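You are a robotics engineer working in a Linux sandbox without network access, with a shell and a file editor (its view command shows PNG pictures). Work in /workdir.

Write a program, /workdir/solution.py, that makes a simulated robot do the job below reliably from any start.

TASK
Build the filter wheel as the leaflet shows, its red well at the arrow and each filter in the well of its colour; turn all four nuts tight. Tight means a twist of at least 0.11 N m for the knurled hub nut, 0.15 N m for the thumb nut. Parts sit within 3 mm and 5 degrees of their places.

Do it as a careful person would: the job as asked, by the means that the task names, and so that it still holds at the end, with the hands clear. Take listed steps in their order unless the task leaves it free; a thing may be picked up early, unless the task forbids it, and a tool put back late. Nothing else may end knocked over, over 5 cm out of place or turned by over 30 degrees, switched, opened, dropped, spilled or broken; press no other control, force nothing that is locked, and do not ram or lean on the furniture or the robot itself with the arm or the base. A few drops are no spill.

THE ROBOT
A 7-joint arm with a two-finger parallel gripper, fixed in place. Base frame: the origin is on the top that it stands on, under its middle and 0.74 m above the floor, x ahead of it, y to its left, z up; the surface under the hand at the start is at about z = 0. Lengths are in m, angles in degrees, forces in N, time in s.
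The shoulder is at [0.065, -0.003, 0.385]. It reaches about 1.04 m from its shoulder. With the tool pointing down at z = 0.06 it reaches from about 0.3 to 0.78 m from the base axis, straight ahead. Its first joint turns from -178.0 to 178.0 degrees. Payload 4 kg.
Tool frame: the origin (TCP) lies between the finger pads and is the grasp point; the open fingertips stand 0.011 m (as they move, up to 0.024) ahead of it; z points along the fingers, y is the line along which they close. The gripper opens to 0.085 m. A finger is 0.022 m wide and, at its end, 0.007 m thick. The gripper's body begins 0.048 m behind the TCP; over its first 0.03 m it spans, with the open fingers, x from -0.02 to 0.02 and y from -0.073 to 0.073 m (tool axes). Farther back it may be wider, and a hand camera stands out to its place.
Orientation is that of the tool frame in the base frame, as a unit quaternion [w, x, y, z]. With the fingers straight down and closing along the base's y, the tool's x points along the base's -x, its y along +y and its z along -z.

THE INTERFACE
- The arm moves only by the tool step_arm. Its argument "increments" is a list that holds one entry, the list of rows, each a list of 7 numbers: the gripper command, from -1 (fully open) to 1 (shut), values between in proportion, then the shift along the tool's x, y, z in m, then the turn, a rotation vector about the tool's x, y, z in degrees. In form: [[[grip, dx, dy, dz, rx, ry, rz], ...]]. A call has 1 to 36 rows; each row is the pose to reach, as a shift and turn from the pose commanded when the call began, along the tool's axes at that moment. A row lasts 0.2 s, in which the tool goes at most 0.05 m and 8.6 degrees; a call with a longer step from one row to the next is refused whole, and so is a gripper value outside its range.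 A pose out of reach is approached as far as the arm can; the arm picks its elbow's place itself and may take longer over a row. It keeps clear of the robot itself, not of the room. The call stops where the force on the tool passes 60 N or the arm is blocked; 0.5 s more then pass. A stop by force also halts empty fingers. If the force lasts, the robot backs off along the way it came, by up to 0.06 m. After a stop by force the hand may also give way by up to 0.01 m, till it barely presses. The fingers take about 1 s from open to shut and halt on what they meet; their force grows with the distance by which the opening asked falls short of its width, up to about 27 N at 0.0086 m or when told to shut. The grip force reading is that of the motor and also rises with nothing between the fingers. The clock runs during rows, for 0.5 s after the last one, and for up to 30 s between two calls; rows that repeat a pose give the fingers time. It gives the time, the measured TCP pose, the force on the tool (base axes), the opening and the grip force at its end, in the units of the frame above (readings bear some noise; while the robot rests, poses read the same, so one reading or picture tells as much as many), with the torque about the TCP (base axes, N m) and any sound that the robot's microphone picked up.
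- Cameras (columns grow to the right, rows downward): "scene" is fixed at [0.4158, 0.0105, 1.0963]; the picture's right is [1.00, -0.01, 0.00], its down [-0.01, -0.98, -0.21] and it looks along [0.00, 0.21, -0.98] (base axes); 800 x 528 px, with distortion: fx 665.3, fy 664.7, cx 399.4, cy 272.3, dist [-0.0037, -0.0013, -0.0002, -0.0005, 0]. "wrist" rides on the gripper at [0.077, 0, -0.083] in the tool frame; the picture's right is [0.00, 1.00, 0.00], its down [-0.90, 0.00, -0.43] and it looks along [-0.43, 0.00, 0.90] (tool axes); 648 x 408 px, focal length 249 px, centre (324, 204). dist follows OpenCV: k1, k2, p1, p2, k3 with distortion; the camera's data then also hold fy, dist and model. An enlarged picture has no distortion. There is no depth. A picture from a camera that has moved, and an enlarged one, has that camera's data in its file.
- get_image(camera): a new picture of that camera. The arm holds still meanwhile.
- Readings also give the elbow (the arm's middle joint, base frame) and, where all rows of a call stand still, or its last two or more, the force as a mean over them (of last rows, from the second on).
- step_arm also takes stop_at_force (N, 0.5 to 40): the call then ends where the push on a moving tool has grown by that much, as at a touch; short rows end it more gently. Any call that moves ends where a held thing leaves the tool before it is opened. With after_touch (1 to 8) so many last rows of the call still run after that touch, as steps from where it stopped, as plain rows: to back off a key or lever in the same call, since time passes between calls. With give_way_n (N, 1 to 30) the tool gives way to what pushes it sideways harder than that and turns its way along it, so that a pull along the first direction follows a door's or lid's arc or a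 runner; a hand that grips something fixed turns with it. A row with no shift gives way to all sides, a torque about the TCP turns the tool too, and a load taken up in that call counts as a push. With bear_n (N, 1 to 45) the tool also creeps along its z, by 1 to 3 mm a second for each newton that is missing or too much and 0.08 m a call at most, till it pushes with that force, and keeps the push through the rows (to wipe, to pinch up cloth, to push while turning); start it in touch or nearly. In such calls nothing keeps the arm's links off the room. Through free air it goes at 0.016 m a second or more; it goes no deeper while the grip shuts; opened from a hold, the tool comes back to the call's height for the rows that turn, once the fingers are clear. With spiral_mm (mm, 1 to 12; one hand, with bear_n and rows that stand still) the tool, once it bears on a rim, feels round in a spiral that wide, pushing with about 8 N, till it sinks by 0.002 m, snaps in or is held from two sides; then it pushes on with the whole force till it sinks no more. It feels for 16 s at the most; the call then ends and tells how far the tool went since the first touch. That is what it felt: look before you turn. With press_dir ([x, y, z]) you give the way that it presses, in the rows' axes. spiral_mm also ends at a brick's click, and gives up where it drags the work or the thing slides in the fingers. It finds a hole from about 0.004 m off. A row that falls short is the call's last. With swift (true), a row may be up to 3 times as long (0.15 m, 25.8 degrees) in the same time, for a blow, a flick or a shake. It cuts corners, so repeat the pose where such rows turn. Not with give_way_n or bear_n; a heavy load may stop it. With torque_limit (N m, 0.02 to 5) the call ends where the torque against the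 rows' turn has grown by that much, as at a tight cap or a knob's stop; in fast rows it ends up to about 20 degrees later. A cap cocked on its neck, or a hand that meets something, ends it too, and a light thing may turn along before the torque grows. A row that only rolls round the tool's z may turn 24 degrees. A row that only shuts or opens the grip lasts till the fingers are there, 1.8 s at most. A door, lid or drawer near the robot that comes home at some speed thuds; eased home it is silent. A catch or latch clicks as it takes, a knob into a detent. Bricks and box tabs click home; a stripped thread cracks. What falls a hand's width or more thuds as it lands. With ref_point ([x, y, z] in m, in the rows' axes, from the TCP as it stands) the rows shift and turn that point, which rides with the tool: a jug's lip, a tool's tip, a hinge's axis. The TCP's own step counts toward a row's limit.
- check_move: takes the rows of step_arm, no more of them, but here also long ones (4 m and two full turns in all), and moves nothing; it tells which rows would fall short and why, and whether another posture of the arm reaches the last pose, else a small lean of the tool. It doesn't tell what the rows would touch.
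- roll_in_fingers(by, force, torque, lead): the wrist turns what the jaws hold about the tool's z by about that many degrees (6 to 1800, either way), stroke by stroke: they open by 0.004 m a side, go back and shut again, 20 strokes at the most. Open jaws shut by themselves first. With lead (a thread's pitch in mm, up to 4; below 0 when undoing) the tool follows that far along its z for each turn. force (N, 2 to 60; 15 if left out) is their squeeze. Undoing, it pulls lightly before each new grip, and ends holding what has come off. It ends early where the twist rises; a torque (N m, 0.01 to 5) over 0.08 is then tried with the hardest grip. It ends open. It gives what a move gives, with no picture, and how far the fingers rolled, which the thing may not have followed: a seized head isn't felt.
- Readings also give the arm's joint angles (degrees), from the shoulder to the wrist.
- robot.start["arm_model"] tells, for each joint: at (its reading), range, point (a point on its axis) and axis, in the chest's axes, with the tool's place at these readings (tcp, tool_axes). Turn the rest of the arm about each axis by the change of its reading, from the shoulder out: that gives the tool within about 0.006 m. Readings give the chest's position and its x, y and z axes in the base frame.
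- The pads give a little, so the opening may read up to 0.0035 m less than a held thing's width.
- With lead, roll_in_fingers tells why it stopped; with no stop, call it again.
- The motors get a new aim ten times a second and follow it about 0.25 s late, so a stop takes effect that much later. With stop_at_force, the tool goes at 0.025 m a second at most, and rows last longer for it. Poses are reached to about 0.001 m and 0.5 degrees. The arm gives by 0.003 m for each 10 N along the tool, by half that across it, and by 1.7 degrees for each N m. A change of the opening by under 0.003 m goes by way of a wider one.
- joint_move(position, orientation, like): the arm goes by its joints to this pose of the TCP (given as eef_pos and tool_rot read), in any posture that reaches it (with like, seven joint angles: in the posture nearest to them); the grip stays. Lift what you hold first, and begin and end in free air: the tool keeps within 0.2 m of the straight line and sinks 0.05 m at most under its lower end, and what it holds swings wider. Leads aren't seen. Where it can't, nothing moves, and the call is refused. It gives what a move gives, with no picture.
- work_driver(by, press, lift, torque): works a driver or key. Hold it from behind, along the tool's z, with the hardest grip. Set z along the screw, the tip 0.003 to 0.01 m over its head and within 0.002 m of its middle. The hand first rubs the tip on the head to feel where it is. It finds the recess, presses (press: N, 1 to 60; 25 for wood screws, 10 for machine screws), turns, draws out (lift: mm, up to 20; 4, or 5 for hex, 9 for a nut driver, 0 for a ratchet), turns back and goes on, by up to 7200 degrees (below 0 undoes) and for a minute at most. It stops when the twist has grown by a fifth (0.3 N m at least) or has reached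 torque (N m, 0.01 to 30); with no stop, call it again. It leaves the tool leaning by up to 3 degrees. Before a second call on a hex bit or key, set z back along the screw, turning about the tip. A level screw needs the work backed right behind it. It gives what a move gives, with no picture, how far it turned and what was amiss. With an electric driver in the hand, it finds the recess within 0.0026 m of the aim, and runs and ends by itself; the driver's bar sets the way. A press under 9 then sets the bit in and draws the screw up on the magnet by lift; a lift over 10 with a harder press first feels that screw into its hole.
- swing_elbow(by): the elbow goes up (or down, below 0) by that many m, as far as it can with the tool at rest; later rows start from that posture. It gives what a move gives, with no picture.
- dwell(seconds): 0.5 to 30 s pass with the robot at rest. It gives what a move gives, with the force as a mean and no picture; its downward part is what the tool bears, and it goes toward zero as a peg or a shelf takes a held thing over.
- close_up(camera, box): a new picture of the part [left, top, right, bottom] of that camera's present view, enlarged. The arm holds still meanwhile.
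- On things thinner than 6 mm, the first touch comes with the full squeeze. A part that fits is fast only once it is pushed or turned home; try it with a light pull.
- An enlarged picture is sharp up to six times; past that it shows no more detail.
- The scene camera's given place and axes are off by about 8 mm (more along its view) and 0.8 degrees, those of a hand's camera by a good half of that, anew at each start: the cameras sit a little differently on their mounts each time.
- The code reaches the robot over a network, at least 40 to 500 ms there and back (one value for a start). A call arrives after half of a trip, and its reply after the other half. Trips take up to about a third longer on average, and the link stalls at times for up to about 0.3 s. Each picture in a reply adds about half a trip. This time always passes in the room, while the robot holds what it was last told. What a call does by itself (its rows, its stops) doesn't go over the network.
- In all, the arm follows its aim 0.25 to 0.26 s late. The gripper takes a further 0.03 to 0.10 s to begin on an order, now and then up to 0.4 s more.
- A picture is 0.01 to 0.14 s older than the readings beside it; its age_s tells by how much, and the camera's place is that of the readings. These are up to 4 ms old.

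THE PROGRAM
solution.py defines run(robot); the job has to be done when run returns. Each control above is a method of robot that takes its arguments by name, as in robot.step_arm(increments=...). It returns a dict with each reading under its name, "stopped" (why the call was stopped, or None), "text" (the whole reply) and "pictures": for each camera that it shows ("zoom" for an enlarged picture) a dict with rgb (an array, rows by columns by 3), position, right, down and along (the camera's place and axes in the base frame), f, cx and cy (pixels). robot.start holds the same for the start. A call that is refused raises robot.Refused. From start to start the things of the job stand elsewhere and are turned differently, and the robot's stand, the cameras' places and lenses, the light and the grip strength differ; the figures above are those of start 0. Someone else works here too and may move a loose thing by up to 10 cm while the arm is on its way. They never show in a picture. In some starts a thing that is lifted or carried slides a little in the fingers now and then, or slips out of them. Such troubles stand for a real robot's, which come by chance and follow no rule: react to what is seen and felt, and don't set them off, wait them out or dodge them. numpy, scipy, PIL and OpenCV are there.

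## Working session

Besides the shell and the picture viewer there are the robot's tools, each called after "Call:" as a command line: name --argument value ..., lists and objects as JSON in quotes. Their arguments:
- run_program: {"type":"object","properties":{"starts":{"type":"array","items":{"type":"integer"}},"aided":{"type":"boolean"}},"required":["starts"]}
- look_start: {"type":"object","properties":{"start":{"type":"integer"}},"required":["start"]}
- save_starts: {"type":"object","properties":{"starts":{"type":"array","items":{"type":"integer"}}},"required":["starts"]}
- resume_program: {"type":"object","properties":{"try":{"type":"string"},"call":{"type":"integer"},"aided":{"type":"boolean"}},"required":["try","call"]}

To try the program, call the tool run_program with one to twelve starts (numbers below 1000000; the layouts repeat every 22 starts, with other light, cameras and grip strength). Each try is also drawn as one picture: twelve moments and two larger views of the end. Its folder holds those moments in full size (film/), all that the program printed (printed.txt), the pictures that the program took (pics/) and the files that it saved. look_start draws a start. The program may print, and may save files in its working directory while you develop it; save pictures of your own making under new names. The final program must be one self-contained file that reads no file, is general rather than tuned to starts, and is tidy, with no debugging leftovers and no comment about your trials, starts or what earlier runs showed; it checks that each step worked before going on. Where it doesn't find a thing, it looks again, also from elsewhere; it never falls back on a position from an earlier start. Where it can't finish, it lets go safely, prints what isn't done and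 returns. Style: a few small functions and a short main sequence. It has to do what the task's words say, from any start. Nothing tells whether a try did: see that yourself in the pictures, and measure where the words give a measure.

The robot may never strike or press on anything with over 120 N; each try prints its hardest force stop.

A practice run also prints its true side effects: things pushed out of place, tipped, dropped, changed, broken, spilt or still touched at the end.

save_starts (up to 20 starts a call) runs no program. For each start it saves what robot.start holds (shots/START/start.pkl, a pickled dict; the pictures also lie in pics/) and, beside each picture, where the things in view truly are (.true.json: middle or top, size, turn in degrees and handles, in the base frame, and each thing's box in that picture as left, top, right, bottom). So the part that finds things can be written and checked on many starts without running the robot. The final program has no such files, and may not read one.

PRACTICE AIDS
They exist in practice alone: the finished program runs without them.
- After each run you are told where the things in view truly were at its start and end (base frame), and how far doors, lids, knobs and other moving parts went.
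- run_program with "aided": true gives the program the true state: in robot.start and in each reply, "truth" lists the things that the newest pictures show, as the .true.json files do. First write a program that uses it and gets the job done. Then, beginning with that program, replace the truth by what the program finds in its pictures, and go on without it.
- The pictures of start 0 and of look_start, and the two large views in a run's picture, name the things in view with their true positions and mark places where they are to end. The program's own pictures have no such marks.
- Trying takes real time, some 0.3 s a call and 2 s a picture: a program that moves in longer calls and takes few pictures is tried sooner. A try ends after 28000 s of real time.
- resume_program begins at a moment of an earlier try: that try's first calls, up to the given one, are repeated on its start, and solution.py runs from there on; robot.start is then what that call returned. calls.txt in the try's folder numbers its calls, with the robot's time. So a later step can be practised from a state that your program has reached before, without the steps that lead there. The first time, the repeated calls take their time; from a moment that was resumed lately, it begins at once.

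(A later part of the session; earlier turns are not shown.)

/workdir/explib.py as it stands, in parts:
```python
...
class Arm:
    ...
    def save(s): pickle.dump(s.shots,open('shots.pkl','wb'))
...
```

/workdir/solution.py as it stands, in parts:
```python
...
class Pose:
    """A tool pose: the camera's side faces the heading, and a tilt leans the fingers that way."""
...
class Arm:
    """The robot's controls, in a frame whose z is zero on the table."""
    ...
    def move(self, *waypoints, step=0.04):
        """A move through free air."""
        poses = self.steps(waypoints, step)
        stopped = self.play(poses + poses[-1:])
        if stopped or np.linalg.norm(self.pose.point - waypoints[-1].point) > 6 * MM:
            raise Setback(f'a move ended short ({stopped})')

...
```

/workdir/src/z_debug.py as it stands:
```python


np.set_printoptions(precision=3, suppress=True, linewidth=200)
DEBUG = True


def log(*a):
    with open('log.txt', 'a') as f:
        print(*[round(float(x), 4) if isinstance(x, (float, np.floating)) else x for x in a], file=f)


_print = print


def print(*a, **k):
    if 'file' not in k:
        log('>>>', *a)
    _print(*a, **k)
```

```bash
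cd /workdir; ls runs | tail -20; cat pv.py dev.py; cat runs/011_start2/log.txt | head -60; ls runs/011_start2/pics | head -80 | tr '\n' ' '
```

```text
008_start45
008_start46
008_start47
009_start48
009_start49
009_start50
009_start51
009_start53
009_start55
009_start56
009_start57
009_start59
009_start62
009_start63
009_start64
010_start0
011_start0
011_start13
011_start15
011_start2
import sys,glob,json
from PIL import Image,ImageDraw
d=sys.argv[1]; cols=int(sys.argv[2]); W=int(sys.argv[3]); H=W*408//648
F=sorted(glob.glob(f'/workdir/runs/{d}*/pics/*_zoom.png'))
byn=dict(enumerate(F))
sel=[]
for a in sys.argv[4:]:
    if '-' in a[1:]: x,y=a.split('-'); sel+=[n for n in sorted(byn) if int(x)<=n<=int(y)]
    elif a[0]=='-': sel+=sorted(byn)[int(a):]
    else: sel.append(int(a))
im=Image.new('RGB',(W*cols,H*((len(sel)+cols-1)//cols)))
for i,n in enumerate(sel):
    p=Image.open(byn[n]).convert('RGB').resize((W,H),Image.LANCZOS); ImageDraw.Draw(p).text((3,3),str(n),fill=(255,0,255),font_size=16); im.paste(p,((i%cols)*W,(i//cols)*H))
im.save('/workdir/v/a.png')
import pickle,glob,time,sys,os
exec(''.join(open(f).read() for f in sorted(glob.glob('/workdir/src/[ab]_*.py'))))
np.set_printoptions(precision=4,suppress=True,linewidth=200)
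def Rq(q): return Rotation.from_quat([q[1],q[2],q[3],q[0]]).as_matrix()
def pic(s,m=np.zeros(6)):
    if s['tag'] in('tile','scene2'): return Picture(s,s['position'])
    return Picture(s,np.array(s['eef'])+Rq(s['rot'])@[0.0769,0,-0.083],m)
NAME={'bronze bush':'bush','filter wheel':'wheel','filter cell':'cell','clamp disc':'disc','knurled hub nut':'hub nut','spacer sleeve':'spacer','wheel cover':'cover','thumb nut':'thumb nut','wheel base':'base','leaflet':'leaflet','magnifying glass':'leaflet'}
def truths(S):
    out=[]
    for t in S[0]['all']:
        c=np.array(t['centre']); k=NAME[t['name']]
        if k=='cover': c=c+turned([0,-0.009,0],t['yaw'])
        if k=='base': c=c+turned([0,-0.0016,0],t['yaw'])
        if not any(k==o[0] and apart(c,o[1])<0.005 for o in out): out.append((k,np.array([c[0],c[1],t['yaw']])))
    return out
RUNS=sorted(glob.glob('/workdir/runs/00[89]_*/shots.pkl'))
calibration [  1.061   1.556 -10.067   1.892   1.257   2.184] [  0.448   0.002 -45.243] -0.001 0.9378 5
located bush orange [-12.229   1.817   3.259] [ 0.139  0.015 -3.259] 0.8653 1.0
picked [  0.089  10.021   0.029  -9.112 -32.   ] err [-0.635 -0.115 -0.417] width 0.0001
>>> bush: the fingers missed it 65.7 [0.147 0.015 0.029] 0.0001
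NOT THERE Thing(kind='bush', pose=array([ 0.139,  0.015, -3.259]), colour='orange', score=0.8653470277786255)
NOT THERE Thing(kind='bush', pose=array([0.219, 0.145, 0.   ]), colour='yellow', score=0.495971143245697)
SEARCH [0.216 0.142 0.   ]
SEARCH None
SEARCH [0.305 0.173 0.   ]
SEARCH [0.161 0.282 0.   ]
NOT THERE Thing(kind='bush', pose=array([0.36 , 0.113, 0.   ]), colour='yellow', score=0.608809232711792)
NOT THERE Thing(kind='bush', pose=array([0.351, 0.132, 0.   ]), colour='yellow', score=0.3508117198944092)
SEARCH [0.36  0.002 0.   ]
SEARCH [ 0.307 -0.171  0.   ]
SEARCH [ 0.512 -0.313  0.   ]
SEARCH [ 0.599 -0.112  0.   ]
SEARCH [0.509 0.318 0.   ]
SEARCH [0.373 0.452 0.   ]
SEARCH [ 0.837 -0.064  0.   ]
SEARCH [ 0.769 -0.326  0.   ]
>>> Stopped at the bush: it is nowhere to be found. Not done: bush, wheel, green cell, yellow cell, red cell, white cell, purple cell, blue cell, disc, hub nut, spacer, spacer, spacer, cover, thumb nut, thumb nut, thumb nut
  base [-0.132  0.283 -0.022] [77. 79.]
000_scene.json 000_scene.png 000_wrist.json 000_wrist.png 003_zoom.json 003_zoom.png 004_zoom.json 004_zoom.png 005_zoom.json 005_zoom.png 006_zoom.json 006_zoom.png 008_zoom.json 008_zoom.png 009_zoom.json 009_zoom.png 010_zoom.json 010_zoom.png 012_zoom.json 012_zoom.png 013_zoom.json 013_zoom.png 014_zoom.json 014_zoom.png 017_zoom.json 017_zoom.png 019_zoom.json 019_zoom.png 022_zoom.json 022_zoom.png 025_zoom.json 025_zoom.png 027_zoom.json 027_zoom.png 032_zoom.json 032_zoom.png 033_zoom.json 033_zoom.png 041_zoom.json 041_zoom.png 042_zoom.json 042_zoom.png 049_zoom.json 049_zoom.png 052_zoom.json 052_zoom.png 056_zoom.json 056_zoom.png 059_zoom.json 059_zoom.png 060_zoom.json 060_zoom.png 061_zoom.json 061_zoom.png 062_zoom.json 062_zoom.png 064_zoom.json 064_zoom.png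 065_zoom.json 065_zoom.png 066_zoom.json 066_zoom.png 068_zoom.json 068_zoom.png 069_zoom.json 069_zoom.png 073_zoom.json 073_zoom.png 077_zoom.json 077_zoom.png 081_zoom.json 081_zoom.png 084_zoom.json 084_zoom.png 088_zoom.json 088_zoom.png 091_zoom.json 091_zoom.png 095_zoom.json 095_zoom.png 
```

View /workdir/start0/pics/000_scene.png

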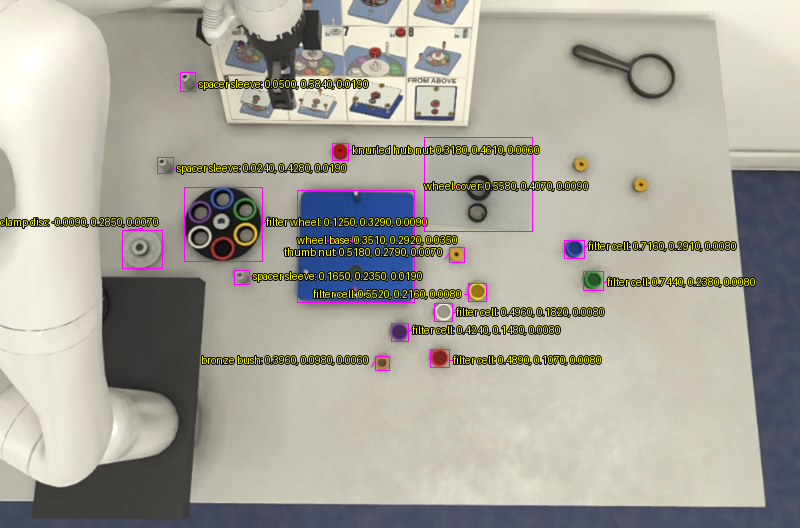

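```bash
cd /workdir; python3 pv.py 011_start2 3 600 15-22; sed -n 28,52p runs/011_start2/calls.txt | cut -c1-260; ls runs/011_start2 runs/011_start2/film
```

```text
28 61.1 s step_arm
29 62.9 s step_arm
30 64.1 s step_arm
31 65.7 s step_arm
32 66.0 s close_up
33 66.4 s close_up
34 67.9 s step_arm
35 69.9 s step_arm
36 70.4 s check_move
37 71.8 s step_arm
38 72.0 s close_up
39 73.3 s check_move
40 75.3 s step_arm
41 75.6 s close_up
42 76.8 s check_move
43 78.7 s step_arm
44 78.9 s close_up
45 84.8 s step_arm
46 85.1 s close_up
47 87.2 s close_up
48 89.9 s close_up
49 91.9 s close_up
50 94.2 s close_up
51 96.7 s close_up
52 98.5 s close_up
runs/011_start2:
calls.txt
film
film.png
log.txt
pics
printed.txt
solution.py

runs/011_start2/film:
00_0s.png
01_13s.png
02_28s.png
03_47s.png
04_61s.png
05_72s.png
06_85s.png
07_99s.png
08_111s.png
09_136s.png
10_156s.png
11_170s.png
```

View /workdir/v/a.png

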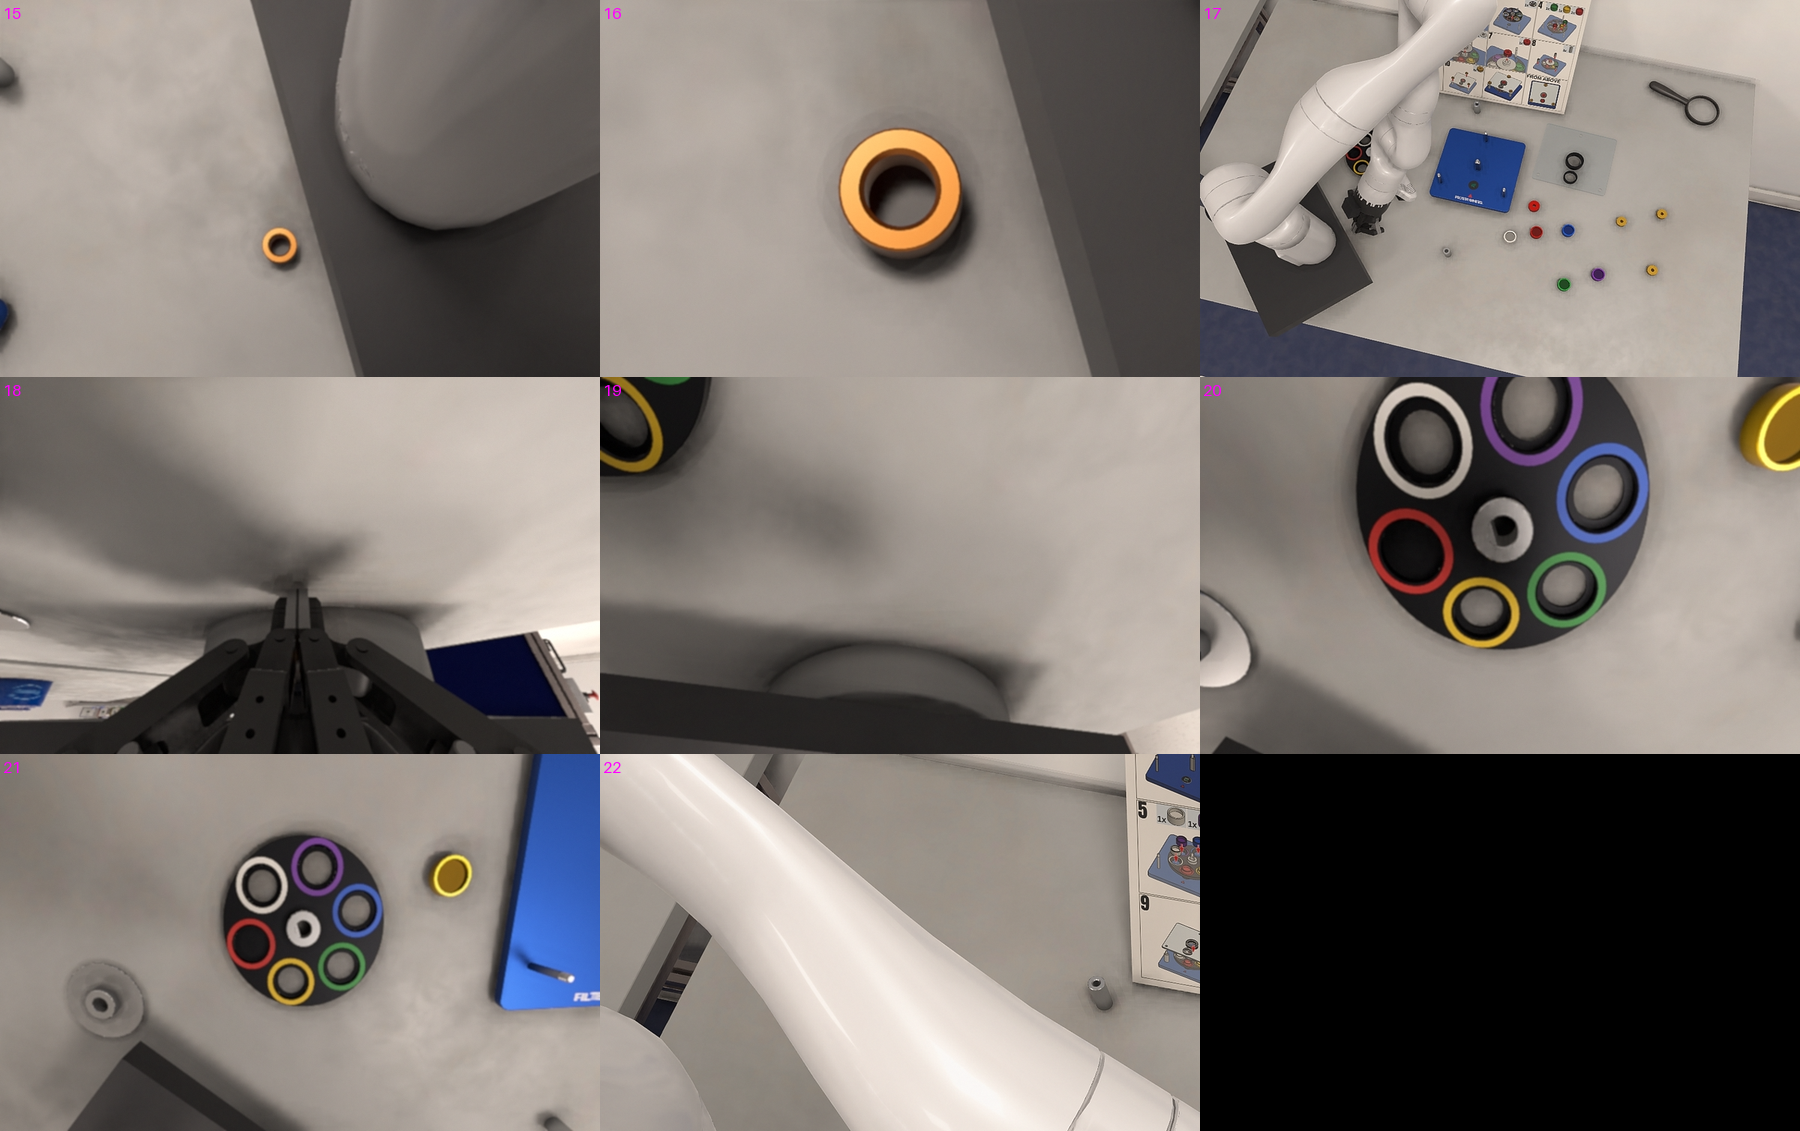

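```bash
cd /workdir; python3 -c "
from PIL import Image
import glob
F=sorted(glob.glob('runs/011_start2/film/*'))
print(Image.open(F[0]).size)
ims=[Image.open(F[i]).convert('RGB') for i in (3,4,5,11)]
w,h=ims[0].size
im=Image.new('RGB',(2*w,2*h))
for i,p in enumerate(ims): im.paste(p,((i%2)*w,(i//2)*h))
im.save('v/a.png')
"; sed -n 20,36p runs/011_start2/calls.txt; cat runs/011_start2/printed.txt | head
```

```text
(640, 400)
20 45.0 s step_arm
21 45.2 s close_up
22 47.1 s step_arm
23 47.6 s check_move
24 51.6 s step_arm
25 51.9 s close_up
26 52.7 s close_up
27 53.3 s check_move
28 61.1 s step_arm
29 62.9 s step_arm
30 64.1 s step_arm
31 65.7 s step_arm
32 66.0 s close_up
33 66.4 s close_up
34 67.9 s step_arm
35 69.9 s step_arm
36 70.4 s check_move
bush: the fingers missed it 65.7 [0.147 0.015 0.029] 0.0001
Stopped at the bush: it is nowhere to be found. Not done: bush, wheel, green cell, yellow cell, red cell, white cell, purple cell, blue cell, disc, hub nut, spacer, spacer, spacer, cover, thumb nut, thumb nut, thumb nut
```

View /workdir/v/a.png

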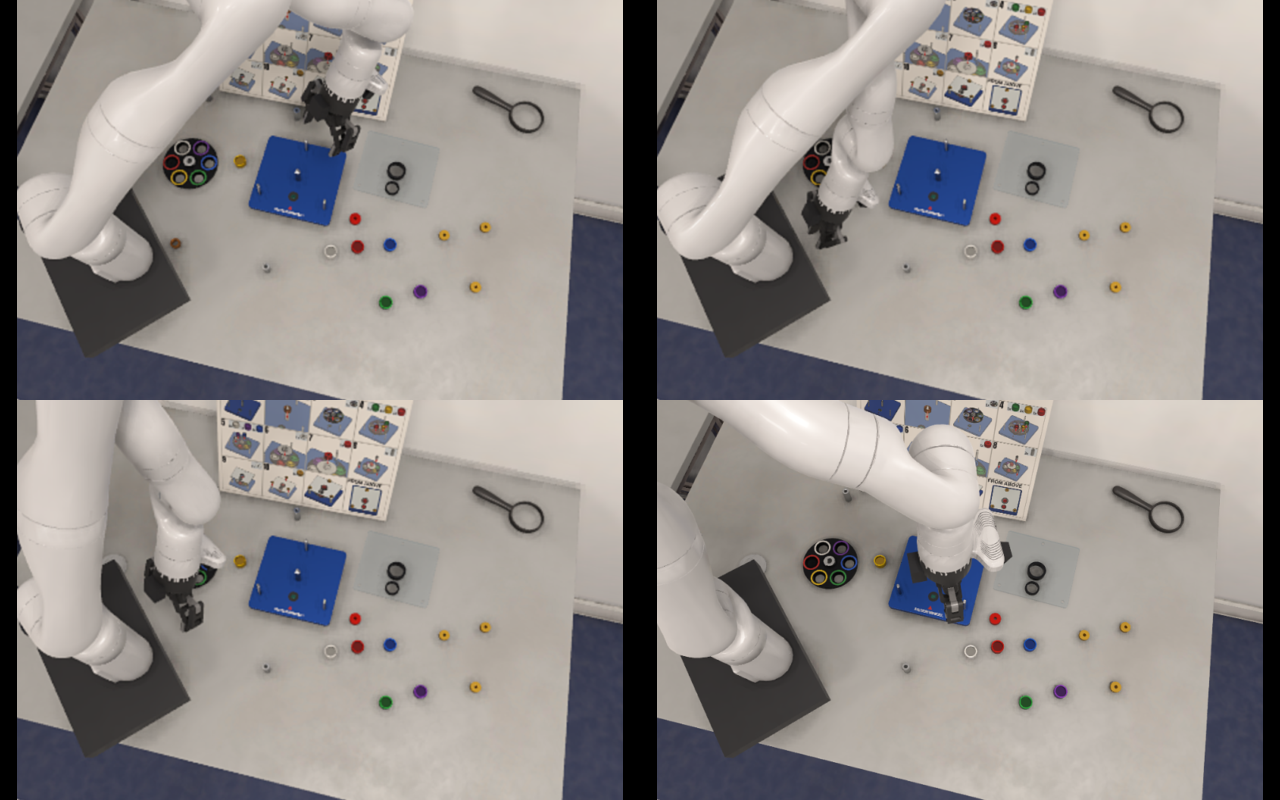

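View /workdir/runs/011_start2/film.png

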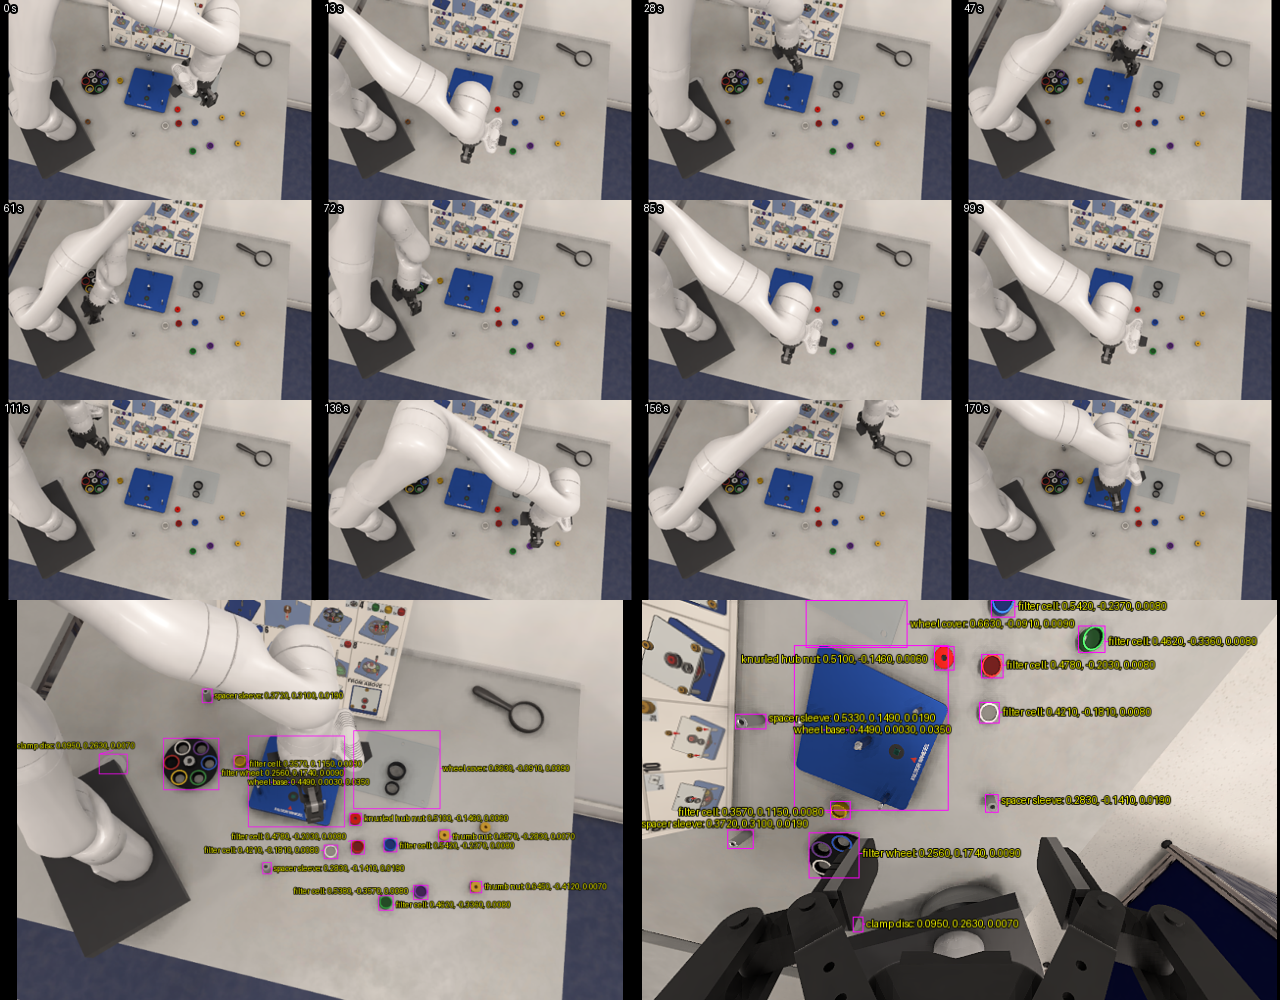

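```bash
cd /workdir; cat src/[a-e]_*.py src/z_debug.py > solution.py; cat >> solution.py <<'EOF'


def run(robot):
    arm = Arm(robot)
    print(arm.pose.point, arm.pose.heading, arm.pose.tilt, arm.width)
    arm.opening = arm.width
    for cam in ('wrist', 'scene'):
        r = robot.get_image(camera=cam)
        print([(t['name'], t['centre']) for t in r.get('truth', []) if 'bush' in t['name']])
    for heading, p, tilt in ((0, [0.2, 0.0, 0.06], -40), (-40, [0.2, -0.06, 0.05], -40), (40, [0.2, 0.07, 0.06], -40)):
        try:
            arm.move(Pose(np.array(p), heading, tilt))
        except Setback as e:
            print(e)
        r = robot.get_image(camera='wrist')
        print([(t['name'], t['centre']) for t in r.get('truth', []) if 'bush' in t['name']])
EOF
```

```text
(no output)
```

Call:
resume_program --try "011_start2" --call 28 --aided true

```text
start 2: the program ran to its end; ended at 68 s after 8 calls; force stops 0; side effects: none; picture: runs/012_start2/film.png
truly, at the start (base frame, m): wheel base middle [0.449, 0.003, 0.035], turned -46.0 degrees; bronze bush middle [0.14, 0.016, 0.006], turned 17.0 degrees; filter wheel middle [0.256, 0.174, 0.009], turned -122.0 degrees; filter cell middle [0.478, -0.203, 0.008], turned 19.0 degrees; filter cell middle [0.357, 0.115, 0.008], turned -117.0 degrees; filter cell middle [0.462, -0.336, 0.008], turned -18.0 degrees; filter cell middle [0.542, -0.237, 0.008], turned -141.0 degrees; filter cell middle [0.538, -0.357, 0.008], turned 156.0 degrees; filter cell middle [0.421, -0.181, 0.008], turned 168.0 degrees; clamp disc middle [0.095, 0.263, 0.007], turned -165.0 degrees; spacer sleeve middle [0.283, -0.141, 0.019], turned 161.0 degrees; spacer sleeve middle [0.533, 0.149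, 0.019], turned 33.0 degrees; spacer sleeve middle [0.372, 0.31, 0.019], turned -95.0 degrees; wheel cover middle [0.663, -0.091, 0.009], turned -48.0 degrees; knurled hub nut middle [0.51, -0.146, 0.006], turned 23.0 degrees; thumb nut middle [0.657, -0.283, 0.007], turned 173.0 degrees
truly, at the end (base frame, m): wheel base middle [0.449, 0.003, 0.035], turned -46.0 degrees; filter wheel middle [0.256, 0.174, 0.009], turned -122.0 degrees; filter cell middle [0.478, -0.203, 0.008], turned 19.0 degrees; filter cell middle [0.357, 0.115, 0.008], turned -117.0 degrees; filter cell middle [0.462, -0.336, 0.008], turned -18.0 degrees; filter cell middle [0.542, -0.237, 0.008], turned -141.0 degrees; filter cell middle [0.538, -0.357, 0.008], turned 156.0 degrees; filter cell middle [0.421, -0.181, 0.008], turned 168.0 degrees; clamp disc middle [0.095, 0.263, 0.007], turned -165.0 degrees; spacer sleeve middle [0.283, -0.141, 0.019], turned 161.0 degrees; spacer sleeve middle [0.533, 0.149, 0.019], turned 33.0 degrees; spacer sleeve middle [0.372, 0.31, 0.019], turned -95.0 degrees; wheel cover middle [0.663, -0.091, 0.009], turned -48.0 degrees; knurled hub nut middle [0.51, -0.146, 0.006], turned 23.0 degrees; thumb nut middle [0.657, -0.283, 0.007], turned 173.0 degrees; thumb nut middle [0.645, -0.412, 0.007], turned 106.0 degrees
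[0.158 0.017 0.043] 0.9650212616496273 -32.047943248053386 0.0321
[('bronze bush', [0.061, 0.038, 0.006])]
[]
[]
[]
[]
```

```bash
cd /workdir; grep -v -e settle -e '  base' runs/011_start0/log.txt | cut -c1-170 | head -170
```

```text
calibration [-2.782  3.328  1.267  2.692 -1.487 -9.637] [ 0.351  0.29  -0.114] -0.0008 0.9595 5
located bush orange [-3.139 -0.458 -0.026] [0.396 0.097 0.026] 0.8338 0.8375
picked [ 0.35  16.136  0.027  0.     0.   ] err [0.252 0.218 1.276] width 0.0216
  in hand [0.132 0.273 1.238] 0.95 [0.  0.4 0. ] 0.4486 0.0216
  in hand [-0.007  0.383 -0.697] 0.8375 [0.  0.4 0. ] 0.509 0.0216
  touch -0.3 [-0.6, -0.9, -0.6]
  seated bush 0.4845 [0.848 0.286] 0.0
located wheel black [-2.971  6.652 -1.502] [0.126 0.329 4.502] 0.915 0.9598
picked [ 0.336 78.691  0.035  0.     0.   ] err [-0.226  0.053 -0.002] width 0.025
  in hand [ 0.185  0.417 -0.433] 0.7634 [0.  0.4 0. ] 0.6438 0.025
  in hand [ 0.324  0.606 -0.495] 0.7679 [0.4 0.8 0. ] 0.6132 0.025
  touch 0.4001 [0.6, -1.4, -1.9]
  seated wheel 0.931 [ 0.111 -0.384] -0.5
located cell green [ 0.676 -8.443 -0.028] [0.745 0.237 0.028] 0.8638 0.8875
picked [ 0.724 19.119  0.032  0.     0.   ] err [-0.524  0.206 -0.264] width 0.0274
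  in hand [ 0.338  0.136 -1.153] 0.8625 [0.4 0.  0. ] 0.5833 0.0274
  wheel -0.5 0.9214
  in hand [ 0.403  0.495 -1.457] 0.8625 [0.4 0.4 0. ] 0.6887 0.0274
  touch -1.5023 [-0.4, -0.7, 1.2]
  seated green cell 0.6853 [-0.402 -0.692] 0.0
located cell yellow [-0.287 -4.557 -0.158] [0.552 0.216 0.158] 0.8207 0.825
picked [ 0.537 23.646  0.032  0.     0.   ] err [-0.336 -0.269  0.436] width 0.0275
  in hand [-0.228  0.31  -0.708] 0.8375 [-0.4  0.4  0. ] 0.7547 0.0275
  wheel -0.5 0.8017
  in hand [-0.574  0.093 -1.459] 0.9125 [-0.4  0.   0. ] 0.7089 0.0275
  NO TOUCH 0.0296 [-0.6, 0.7, 4.3]
  wheel -1.5 0.8869
  in hand [-0.423  0.267 -1.761] 0.9 [-0.4  0.4  0. ] 0.6387 0.0275
  touch 4.9018 [0.0, 0.2, 0.9]
  spiral ['chest position: [-0.0001, 0.0001, 0.3849]', 'chest axes: [[1.0, 0.0, 0.0], [0.0, 1.0, 0.0], [0.0, 0.0, 1.0]]', 'stopped in row 3: it sank and bears again, or i
  NO TOUCH 0.0287 [-0.6, -0.1, 4.1]
  wheel 0.25 0.7634
  in hand [-0.272  0.344 -5.242] 0.925 [ 0.   0.4 -4. ] 0.7243 0.0275
  NO TOUCH 0.0288 [1.5, -2.1, 4.9]
>>> yellow cell: it does not go in 199.8 [0.389 0.269 0.118] 0.0275
set down [ 0.33  23.165  0.033  0.     0.   ] True [0.364 0.131 0.   ]
located cell yellow [ 0.833  0.51  -0.227] [0.363 0.13  0.025] 0.8415 0.9125
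picked [ 0.33  23.253  0.032  0.     0.   ] err [-0.781 -0.005  0.636] width 0.0279
  in hand [ 0.507  0.171 -1.074] 0.9125 [0.4 0.  0. ] 0.8323 0.0279
  wheel -0.75 0.7932
  in hand [ 0.161  0.049 -1.579] 0.925 [0.4 0.  0. ] 0.7258 0.0279
  touch -1.1992 [0.2, 0.1, 0.3]
  seated yellow cell 0.7013 [-0.286 -1.095] 0.0
located cell red [-3.197 -3.901 -0.009] [0.489 0.107 0.009] 0.7548 0.975
picked [ 0.442 13.961  0.032  0.     0.   ] err [0.995 0.675 0.336] width 0.028
  in hand [-0.019  0.054 -0.523] 0.8875 [0. 0. 0.] 0.8761 0.028
  wheel -1.25 0.8973
  in hand [ 0.085  0.218 -1.202] 0.7625 [0.  0.4 0. ] 0.6654 0.028
  touch -0.7003 [-0.2, -0.3, 0.8]
  seated red cell 0.8322 [0.801 0.398] 0.0
located cell white [-0.08   0.27  -0.035] [0.496 0.182 0.035] 0.8135 0.9875
picked [ 0.472 22.604  0.032  0.     0.   ] err [-0.463 -0.154  0.636] width 0.0279
  in hand [-0.367  0.192 -1.783] 0.8375 [-0.4  0.   0. ] 0.4422 0.0279
  wheel 0.25 0.9013
  in hand [-0.332  0.423 -1.667] 0.875 [-0.4  0.4  0. ] 0.5205 0.0279
  NO TOUCH 0.029 [0.3, -0.4, 5.2]
  wheel -0.25 0.9043
  in hand [-0.428  0.199  0.732] 0.85 [-0.4  0.   0. ] 0.5044 0.0279
  touch -1.7967 [0.1, -0.2, 0.7]
  seated white cell 0.7806 [0.748 0.491] 0.0
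located cell purple [-0.252  0.167  0.002] [ 0.424  0.148 -0.002] 0.9093 0.9
picked [ 0.393 22.067  0.032  0.     0.   ] err [0.465 0.043 0.336] width 0.0282
  in hand [-0.231  0.351 -1.742] 0.9 [-0.4  0.4  0. ] 0.6197 0.0282
  wheel -0.75 0.8595
  in hand [-0.729  0.178 -2.836] 0.8875 [-0.8  0.  -4. ] 0.5392 0.0282
  touch -2.2935 [-0.6, -0.3, 1.3]
  seated purple cell 0.7902 [0.145 0.547] 0.0
located cell blue [-0.513 -0.156  0.017] [ 0.716  0.291 -0.017] 0.9172 0.925
picked [ 0.718 23.91   0.032  0.     0.   ] err [-0.196  0.992 -0.164] width 0.0281
  in hand [-0.215  0.219 -0.931] 0.875 [-0.4  0.   0. ] 0.595 0.0281
  wheel -0.5 0.9069
  in hand [-0.116  0.274 -1.471] 0.75 [0.  0.4 0. ] 0.6525 0.0281
  touch -1.098 [0.8, 0.9, -1.0]
  seated blue cell 0.8204 [ 0.01 -1.2 ] 0.0
located disc white [ 1.367 -0.927  6.022] [-0.01   0.285 -6.022] 0.6904 0.9583
picked [  0.293 103.704   0.029   0.      0.   ] err [-0.287 -0.876 -0.833] width 0.0245
  in hand [-0.586  0.404  1.124] 0.7083 [-0.4  0.4  0. ] 0.529 0.0245
  in hand [-0.292  0.448 -0.214] 0.7667 [-0.4  0.4  0. ] 0.5357 0.0245
  touch 0.2963 [0.1, -0.2, 0.1]
  seated disc 0.7794 [-0.284  0.281] 0.0
located hub nut red [ 2.623  2.948 -0.038] [0.319 0.461 0.038] 0.786 0.7875
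picked [ 0.529 60.687  0.027  0.     0.   ] err [ 0.159  0.298 -0.002] width 0.0242
  in hand [ 0.526  0.195 -0.314] 0.825 [0.4 0.4 0. ] 0.6139 0.0242
  in hand [ 0.475  0.28  -0.626] 0.7375 [0.4 0.4 0. ] 0.6414 0.0242
  touch 0.3026 [0.0, -0.4, 0.3]
  roll 940.0 None [0.35 0.29 0.09] []
  roll 900.0 None [0.35  0.29  0.088] []
  roll 310.0 the twist at the wrist rose to the torque asked for [0.35  0.29  0.087] []
  seated hub nut 0.6653 [-0.016 -0.4  ] 0.0
located spacer white [ 0.901 -1.62   6.975] [ 0.024  0.429 -6.975] 0.5556 0.8875
picked [ 0.43  94.806  0.046  0.     0.   ] err [ 0.347  0.331 -0.125] width 0.0156
  in hand [-0.093  0.787 -1.856] 0.7875 [0.  0.8 0. ] 0.3402 0.0156
  in hand [-0.572  0.36   1.662] 0.75 [-0.4  0.8 -4. ] 0.3939 0.0156
  touch 0.0995 [-0.2, 0.0, 0.3]
  seated spacer 0.5157 [0.8   0.002] 0.0
located spacer white [-2.652  4.598  0.024] [ 0.166  0.235 -0.024] 0.6118 0.8375
picked [ 0.258 65.84   0.046  0.     0.   ] err [ 0.194  0.198 -0.025] width 0.0157
  in hand [-1.285  0.298 12.9  ] 0.825 [-1.2  0.4 12. ] 0.3757 0.0157
  in hand [ 0.427  0.009 -2.095] 0.9125 [0.8 0.  8. ] 0.4247 0.0157
>>> spacer: it slid in the fingers 654.7 [0.278 0.238 0.124] 0.0157
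set down [ 0.33  63.519  0.047  0.     0.   ] True [0.207 0.296 0.   ]
located spacer white [-0.029 -0.036  1.763] [ 0.207  0.296 -3.791] 0.6309 0.825
picked [ 0.33  63.579  0.046  0.     0.   ] err [ 0.894  0.227 -0.425] width 0.0153
  in hand [-1.649  0.332 13.329] 0.8625 [-1.6  0.4 12. ] 0.4113 0.0153
  in hand [ 0.051  0.203 -2.24 ] 0.875 [-0.4  0.  -8. ] 0.3298 0.0153
>>> spacer: it slid in the fingers 681.1 [0.276 0.236 0.121] 0.0153
set down [ 0.331 63.657  0.047  0.     0.   ] True [0.206 0.297 0.   ]
located spacer white [-0.08   0.243 -3.508] [ 0.206  0.297 -0.027] 0.6262 0.8125
picked [ 0.331 63.794  0.046  0.     0.   ] err [-0.404 -0.147  0.675] width 0.0156
  in hand [-1.341  0.42  13.847] 0.825 [-1.2  0.4 12. ] 0.4123 0.0156
  in hand [ 0.524 -0.305 -2.252] 0.9 [0.4 0.  0. ] 0.3491 0.0156
>>> spacer: it slid in the fingers 708.2 [0.276 0.236 0.123] 0.0156
set down [ 0.33  63.627  0.048  0.     0.   ] True [ 0.207  0.295 -0.   ]
located spacer white [-0.667  0.104 -0.086] [ 0.207  0.295 -0.099] 0.6039 0.85
picked [ 0.33  63.498  0.046  0.     0.   ] err [-0.228  0.433  0.175] width 0.0157
  in hand [ 0.43  -0.409  6.9  ] 0.675 [ 0.4 -0.4  8. ] 0.4357 0.0157
  in hand [-0.09   0.084 -1.495] 0.925 [-0.4  0.  -8. ] 0.372 0.0157
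>>> spacer: it slid in the fingers 735.5 [0.276 0.235 0.122] 0.0157
set down [ 0.33  63.483  0.048  0.     0.   ] True [0.206 0.296 0.   ]
located spacer white [0.256 0.18  2.635] [ 0.206  0.296 -3.304] 0.6127 0.8625
picked [ 0.33  63.681  0.046  0.     0.   ] err [-0.3    0.838  0.475] width 0.016
  in hand [0.893 0.034 6.714] 0.675 [0.8 0.  8. ] 0.4106 0.016
  in hand [ 0.466  0.069 -1.891] 0.9125 [0.8 0.  8. ] 0.3818 0.016
>>> spacer: it slid in the fingers 763.1 [0.276 0.234 0.124] 0.016
set down [ 0.331 63.339  0.048  0.     0.   ] True [ 0.209  0.296 -0.   ]
located spacer white [-0.096 -0.193 -3.724] [ 0.209  0.296 -0.15 ] 0.6454 0.8
picked [ 0.332 63.282  0.046  0.     0.   ] err [-0.38   0.825  0.375] width 0.0153
  in hand [-0.064  0.585 -1.785] 0.7875 [-0.4  0.8 -8. ] 0.379 0.0153
  in hand [-0.052  0.113 -2.05 ] 0.9125 [-0.4  0.  -8. ] 0.3486 0.0153
  touch -0.0965 [0.4, 0.7, -0.4]
  seated spacer 0.55 [ 0.322 -0.237] 0.0
located spacer white [ 4.585 10.05   7.018] [ 0.049  0.584 -7.018] 0.6556 0.95
picked [ 0.584 91.082  0.046 40.     0.   ] err [-0.371 -0.762 -0.225] width 0.015
  in hand [-2.487  0.759 13.121] 0.75 [-2.4  0.8 12. ] 0.3936 0.015
  in hand [-0.681  0.416 -1.421] 0.85 [-0.4  0.4  8. ] 0.339 0.015
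>>> spacer: it slid in the fingers 833.0 [0.426 0.234 0.122] 0.015
set down [ 0.479 24.617  0.047  0.     0.   ] True [0.495 0.199 0.   ]
located spacer white [   0.611    0.446 -121.537] [0.494 0.199 7.786] 0.6963 0.5375
picked [ 0.478 24.575  0.046  0.     0.   ] err [0.047 0.163 0.375] width 0.0148
  in hand [ 0.583 -0.171 -2.389] 0.925 [ 0.4 -0.4 -8. ] 0.325 0.0148
  in hand [-1.201 -0.005 12.392] 0.7625 [-1.2  0.  12. ] 0.3788 0.0148
>>> spacer: it slid in the fingers 862.1 [0.426 0.235 0.123] 0.0148
set down [ 0.48  24.759  0.048  0.     0.   ] True [ 0.495  0.2   -0.   ]
located spacer white [ 0.339  0.473 16.64 ] [ 0.495  0.199 -8.742] 0.6698 0.5125
picked [ 0.478 24.621  0.046  0.     0.   ] err [-0.276  0.556  0.775] width 0.0146
  in hand [ 0.748 -0.291 -2.376] 0.875 [ 0.4 -0.4 -8. ] 0.3277 0.0146
  in hand [ 0.544 -0.378 -7.134] 0.8875 [ 0.4 -0.4 -8. ] 0.3811 0.0146
  touch -0.2 [0.3, 2.9, 0.5]
  seated spacer 0.4602 [ 0.796 -0.409] 0.0
located cover black [ 3.473 -2.652 -0.669] [ 0.558  0.396 -4.331] 0.5609 0.5
picked [ 0.636 38.491  0.029 20.     0.   ] err [ 1.124 -0.864  0.513] width 0.0426
  in hand [-2.885  0.583  7.852] 0.5 [-2.8  0.8  8. ] 0.4051 0.0426
  in hand [-0.201  0.363 -1.571] 0.6375 [-0.8  0.4  0. ] 0.4153 0.0426
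>>> cover: it slid in the fingers 927.7 [0.351 0.29  0.108] 0.0426
set down [ 0.36 80.9   0.03  0.    0.  ] True [ 0.117  0.357 -0.   ]
located cover black [-0.032  0.546  0.545] [ 0.117  0.356 17.281] 0.5826 0.4938
picked [ 0.361 80.899  0.029  0.     0.   ] err [ 1.002 -0.027 -0.587] width 0.0425
  in hand [ 0.88   0.22  -3.034] 0.6562 [ 1.2  0.  -4. ] 0.4178 0.0425
  in hand [-2.419  0.323  7.986] 0.5375 [-2.4  0.4  8. ] 0.401 0.0425
>>> cover: it slid in the fingers 955.2 [0.35  0.29  0.108] 0.0425
set down [ 0.36  81.016  0.029  0.     0.   ] True [ 0.117  0.356 -0.   ]
located cover black [ 0.143 -0.645  0.361] [ 0.117  0.357 17.007] 0.573 0.4062
picked [ 0.361 80.996  0.029  0.     0.   ] err [ 1.049  0.216 -0.387] width 0.042
  in hand [-2.024  0.548  7.629] 0.5312 [-2.   0.4  8. ] 0.3975 0.042
  in hand [ 1.499  0.616 -2.99 ] 0.4875 [ 1.6  0.8 -4. ] 0.3857 0.042
>>> cover: it slid in the fingers 983.4 [0.35  0.29  0.109] 0.042
set down [ 0.36  81.068  0.03   0.     0.   ] True [ 0.117  0.354 -0.   ]
located cover black [ 0.182 -1.92   1.665] [ 0.117  0.356 16.075] 0.556 0.4562
picked [ 0.36  80.916  0.029  0.     0.   ] err [-0.613  0.426 -0.087] width 0.0423
  in hand [-3.818 -0.3    8.387] 0.5062 [-3.6 -0.4  8. ] 0.4099 0.0423
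```

```bash
cd /workdir; ls runs/011_start0/pics/*_zoom.png | wc -l; python3 pv.py 011_start0 8 240 86-149; cat runs/011_start0/pics/$(ls runs/011_start0/pics | sed -n 101p) | head -30
```

```text
214
{"position": [0.4549, 0.2268, 0.1603], "right": [-0.4983, -0.8671, 0.0019], "down": [-0.7825, 0.4506, 0.4296], "along": [-0.3733, 0.2126, -0.903], "f": 1130.4, "cx": 296.8, "cy": 0.0, "age_s": 0.049}
```

View /workdir/v/a.png

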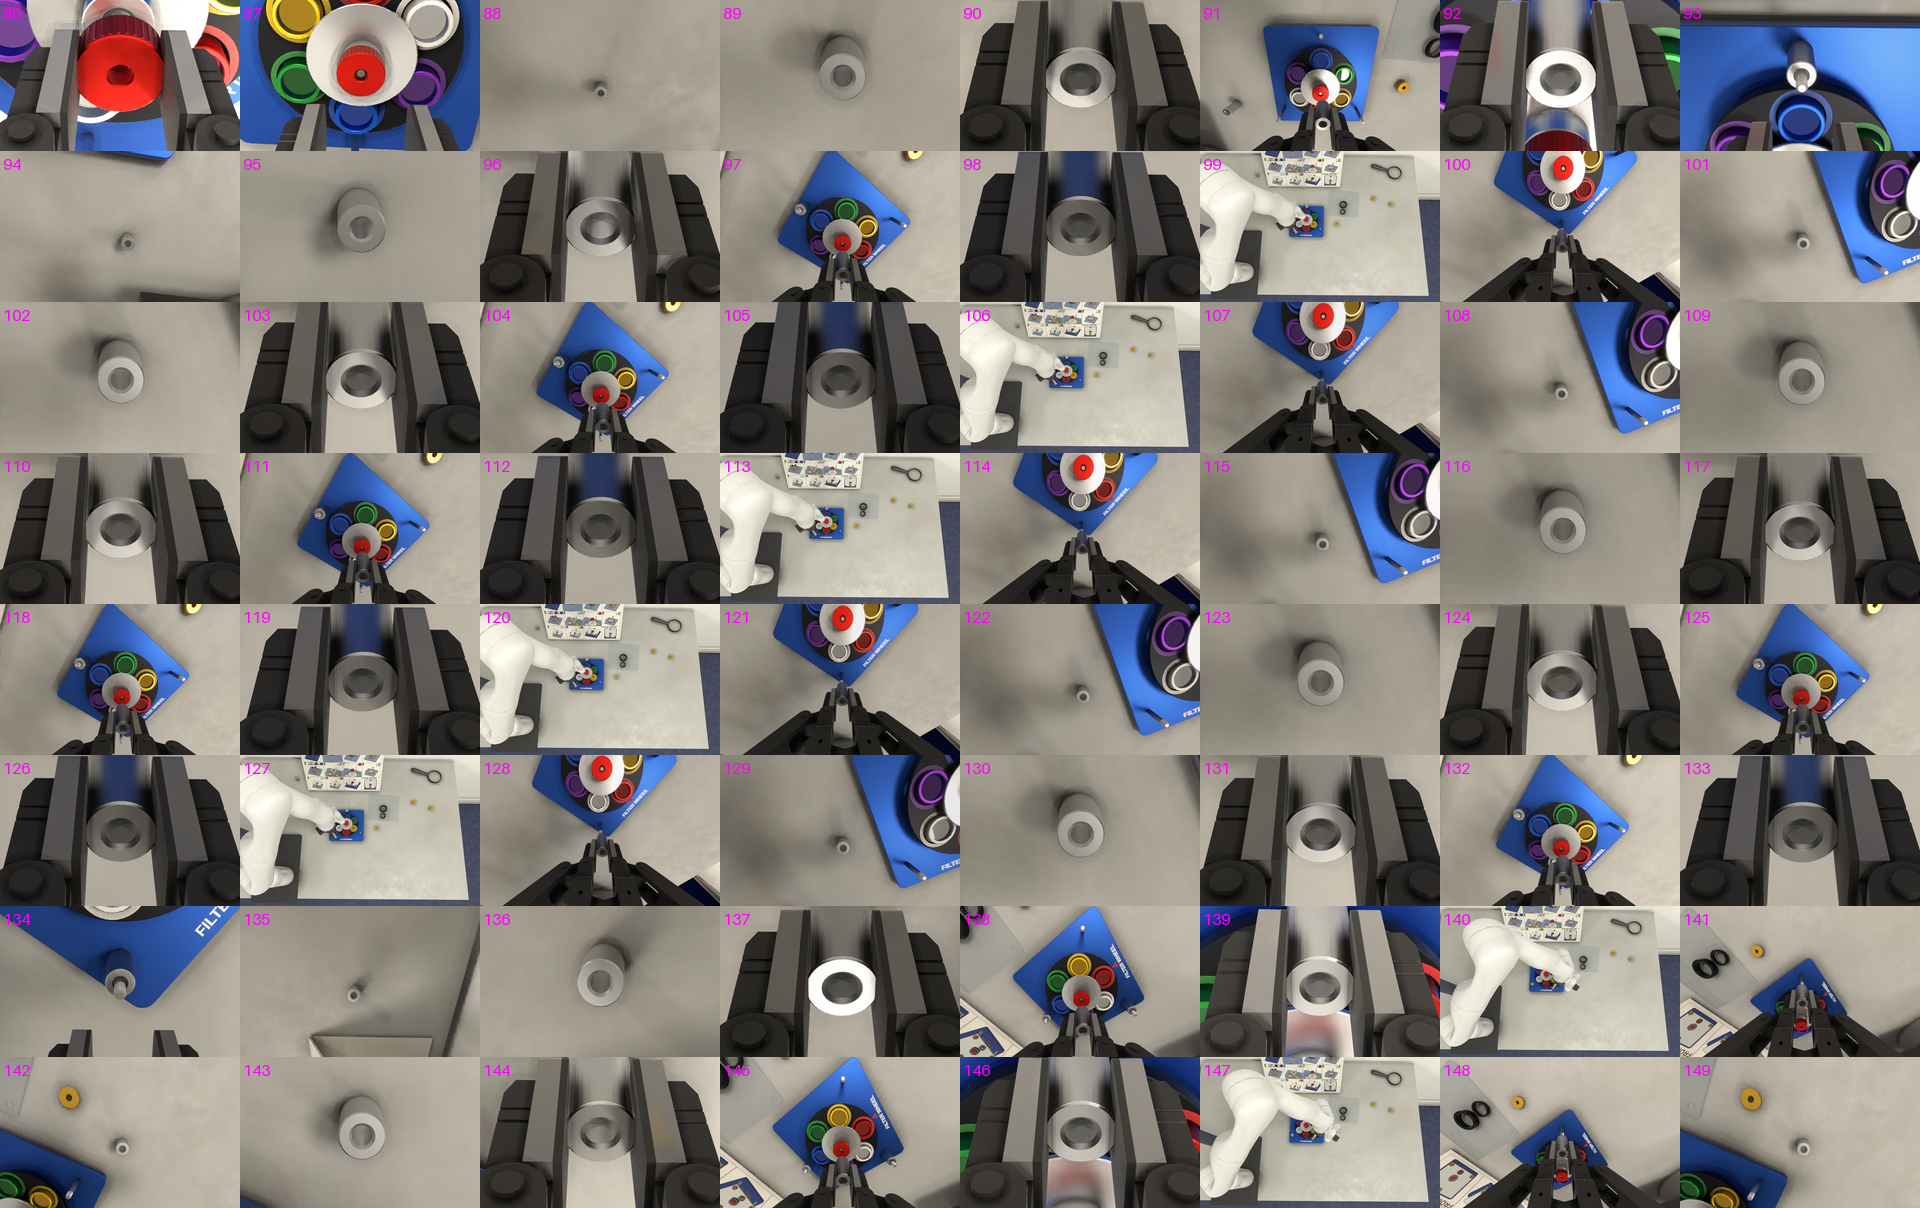

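```bash
cd /workdir; python3 pv.py 011_start0 3 648 152-160
```

```text
(no output)
```

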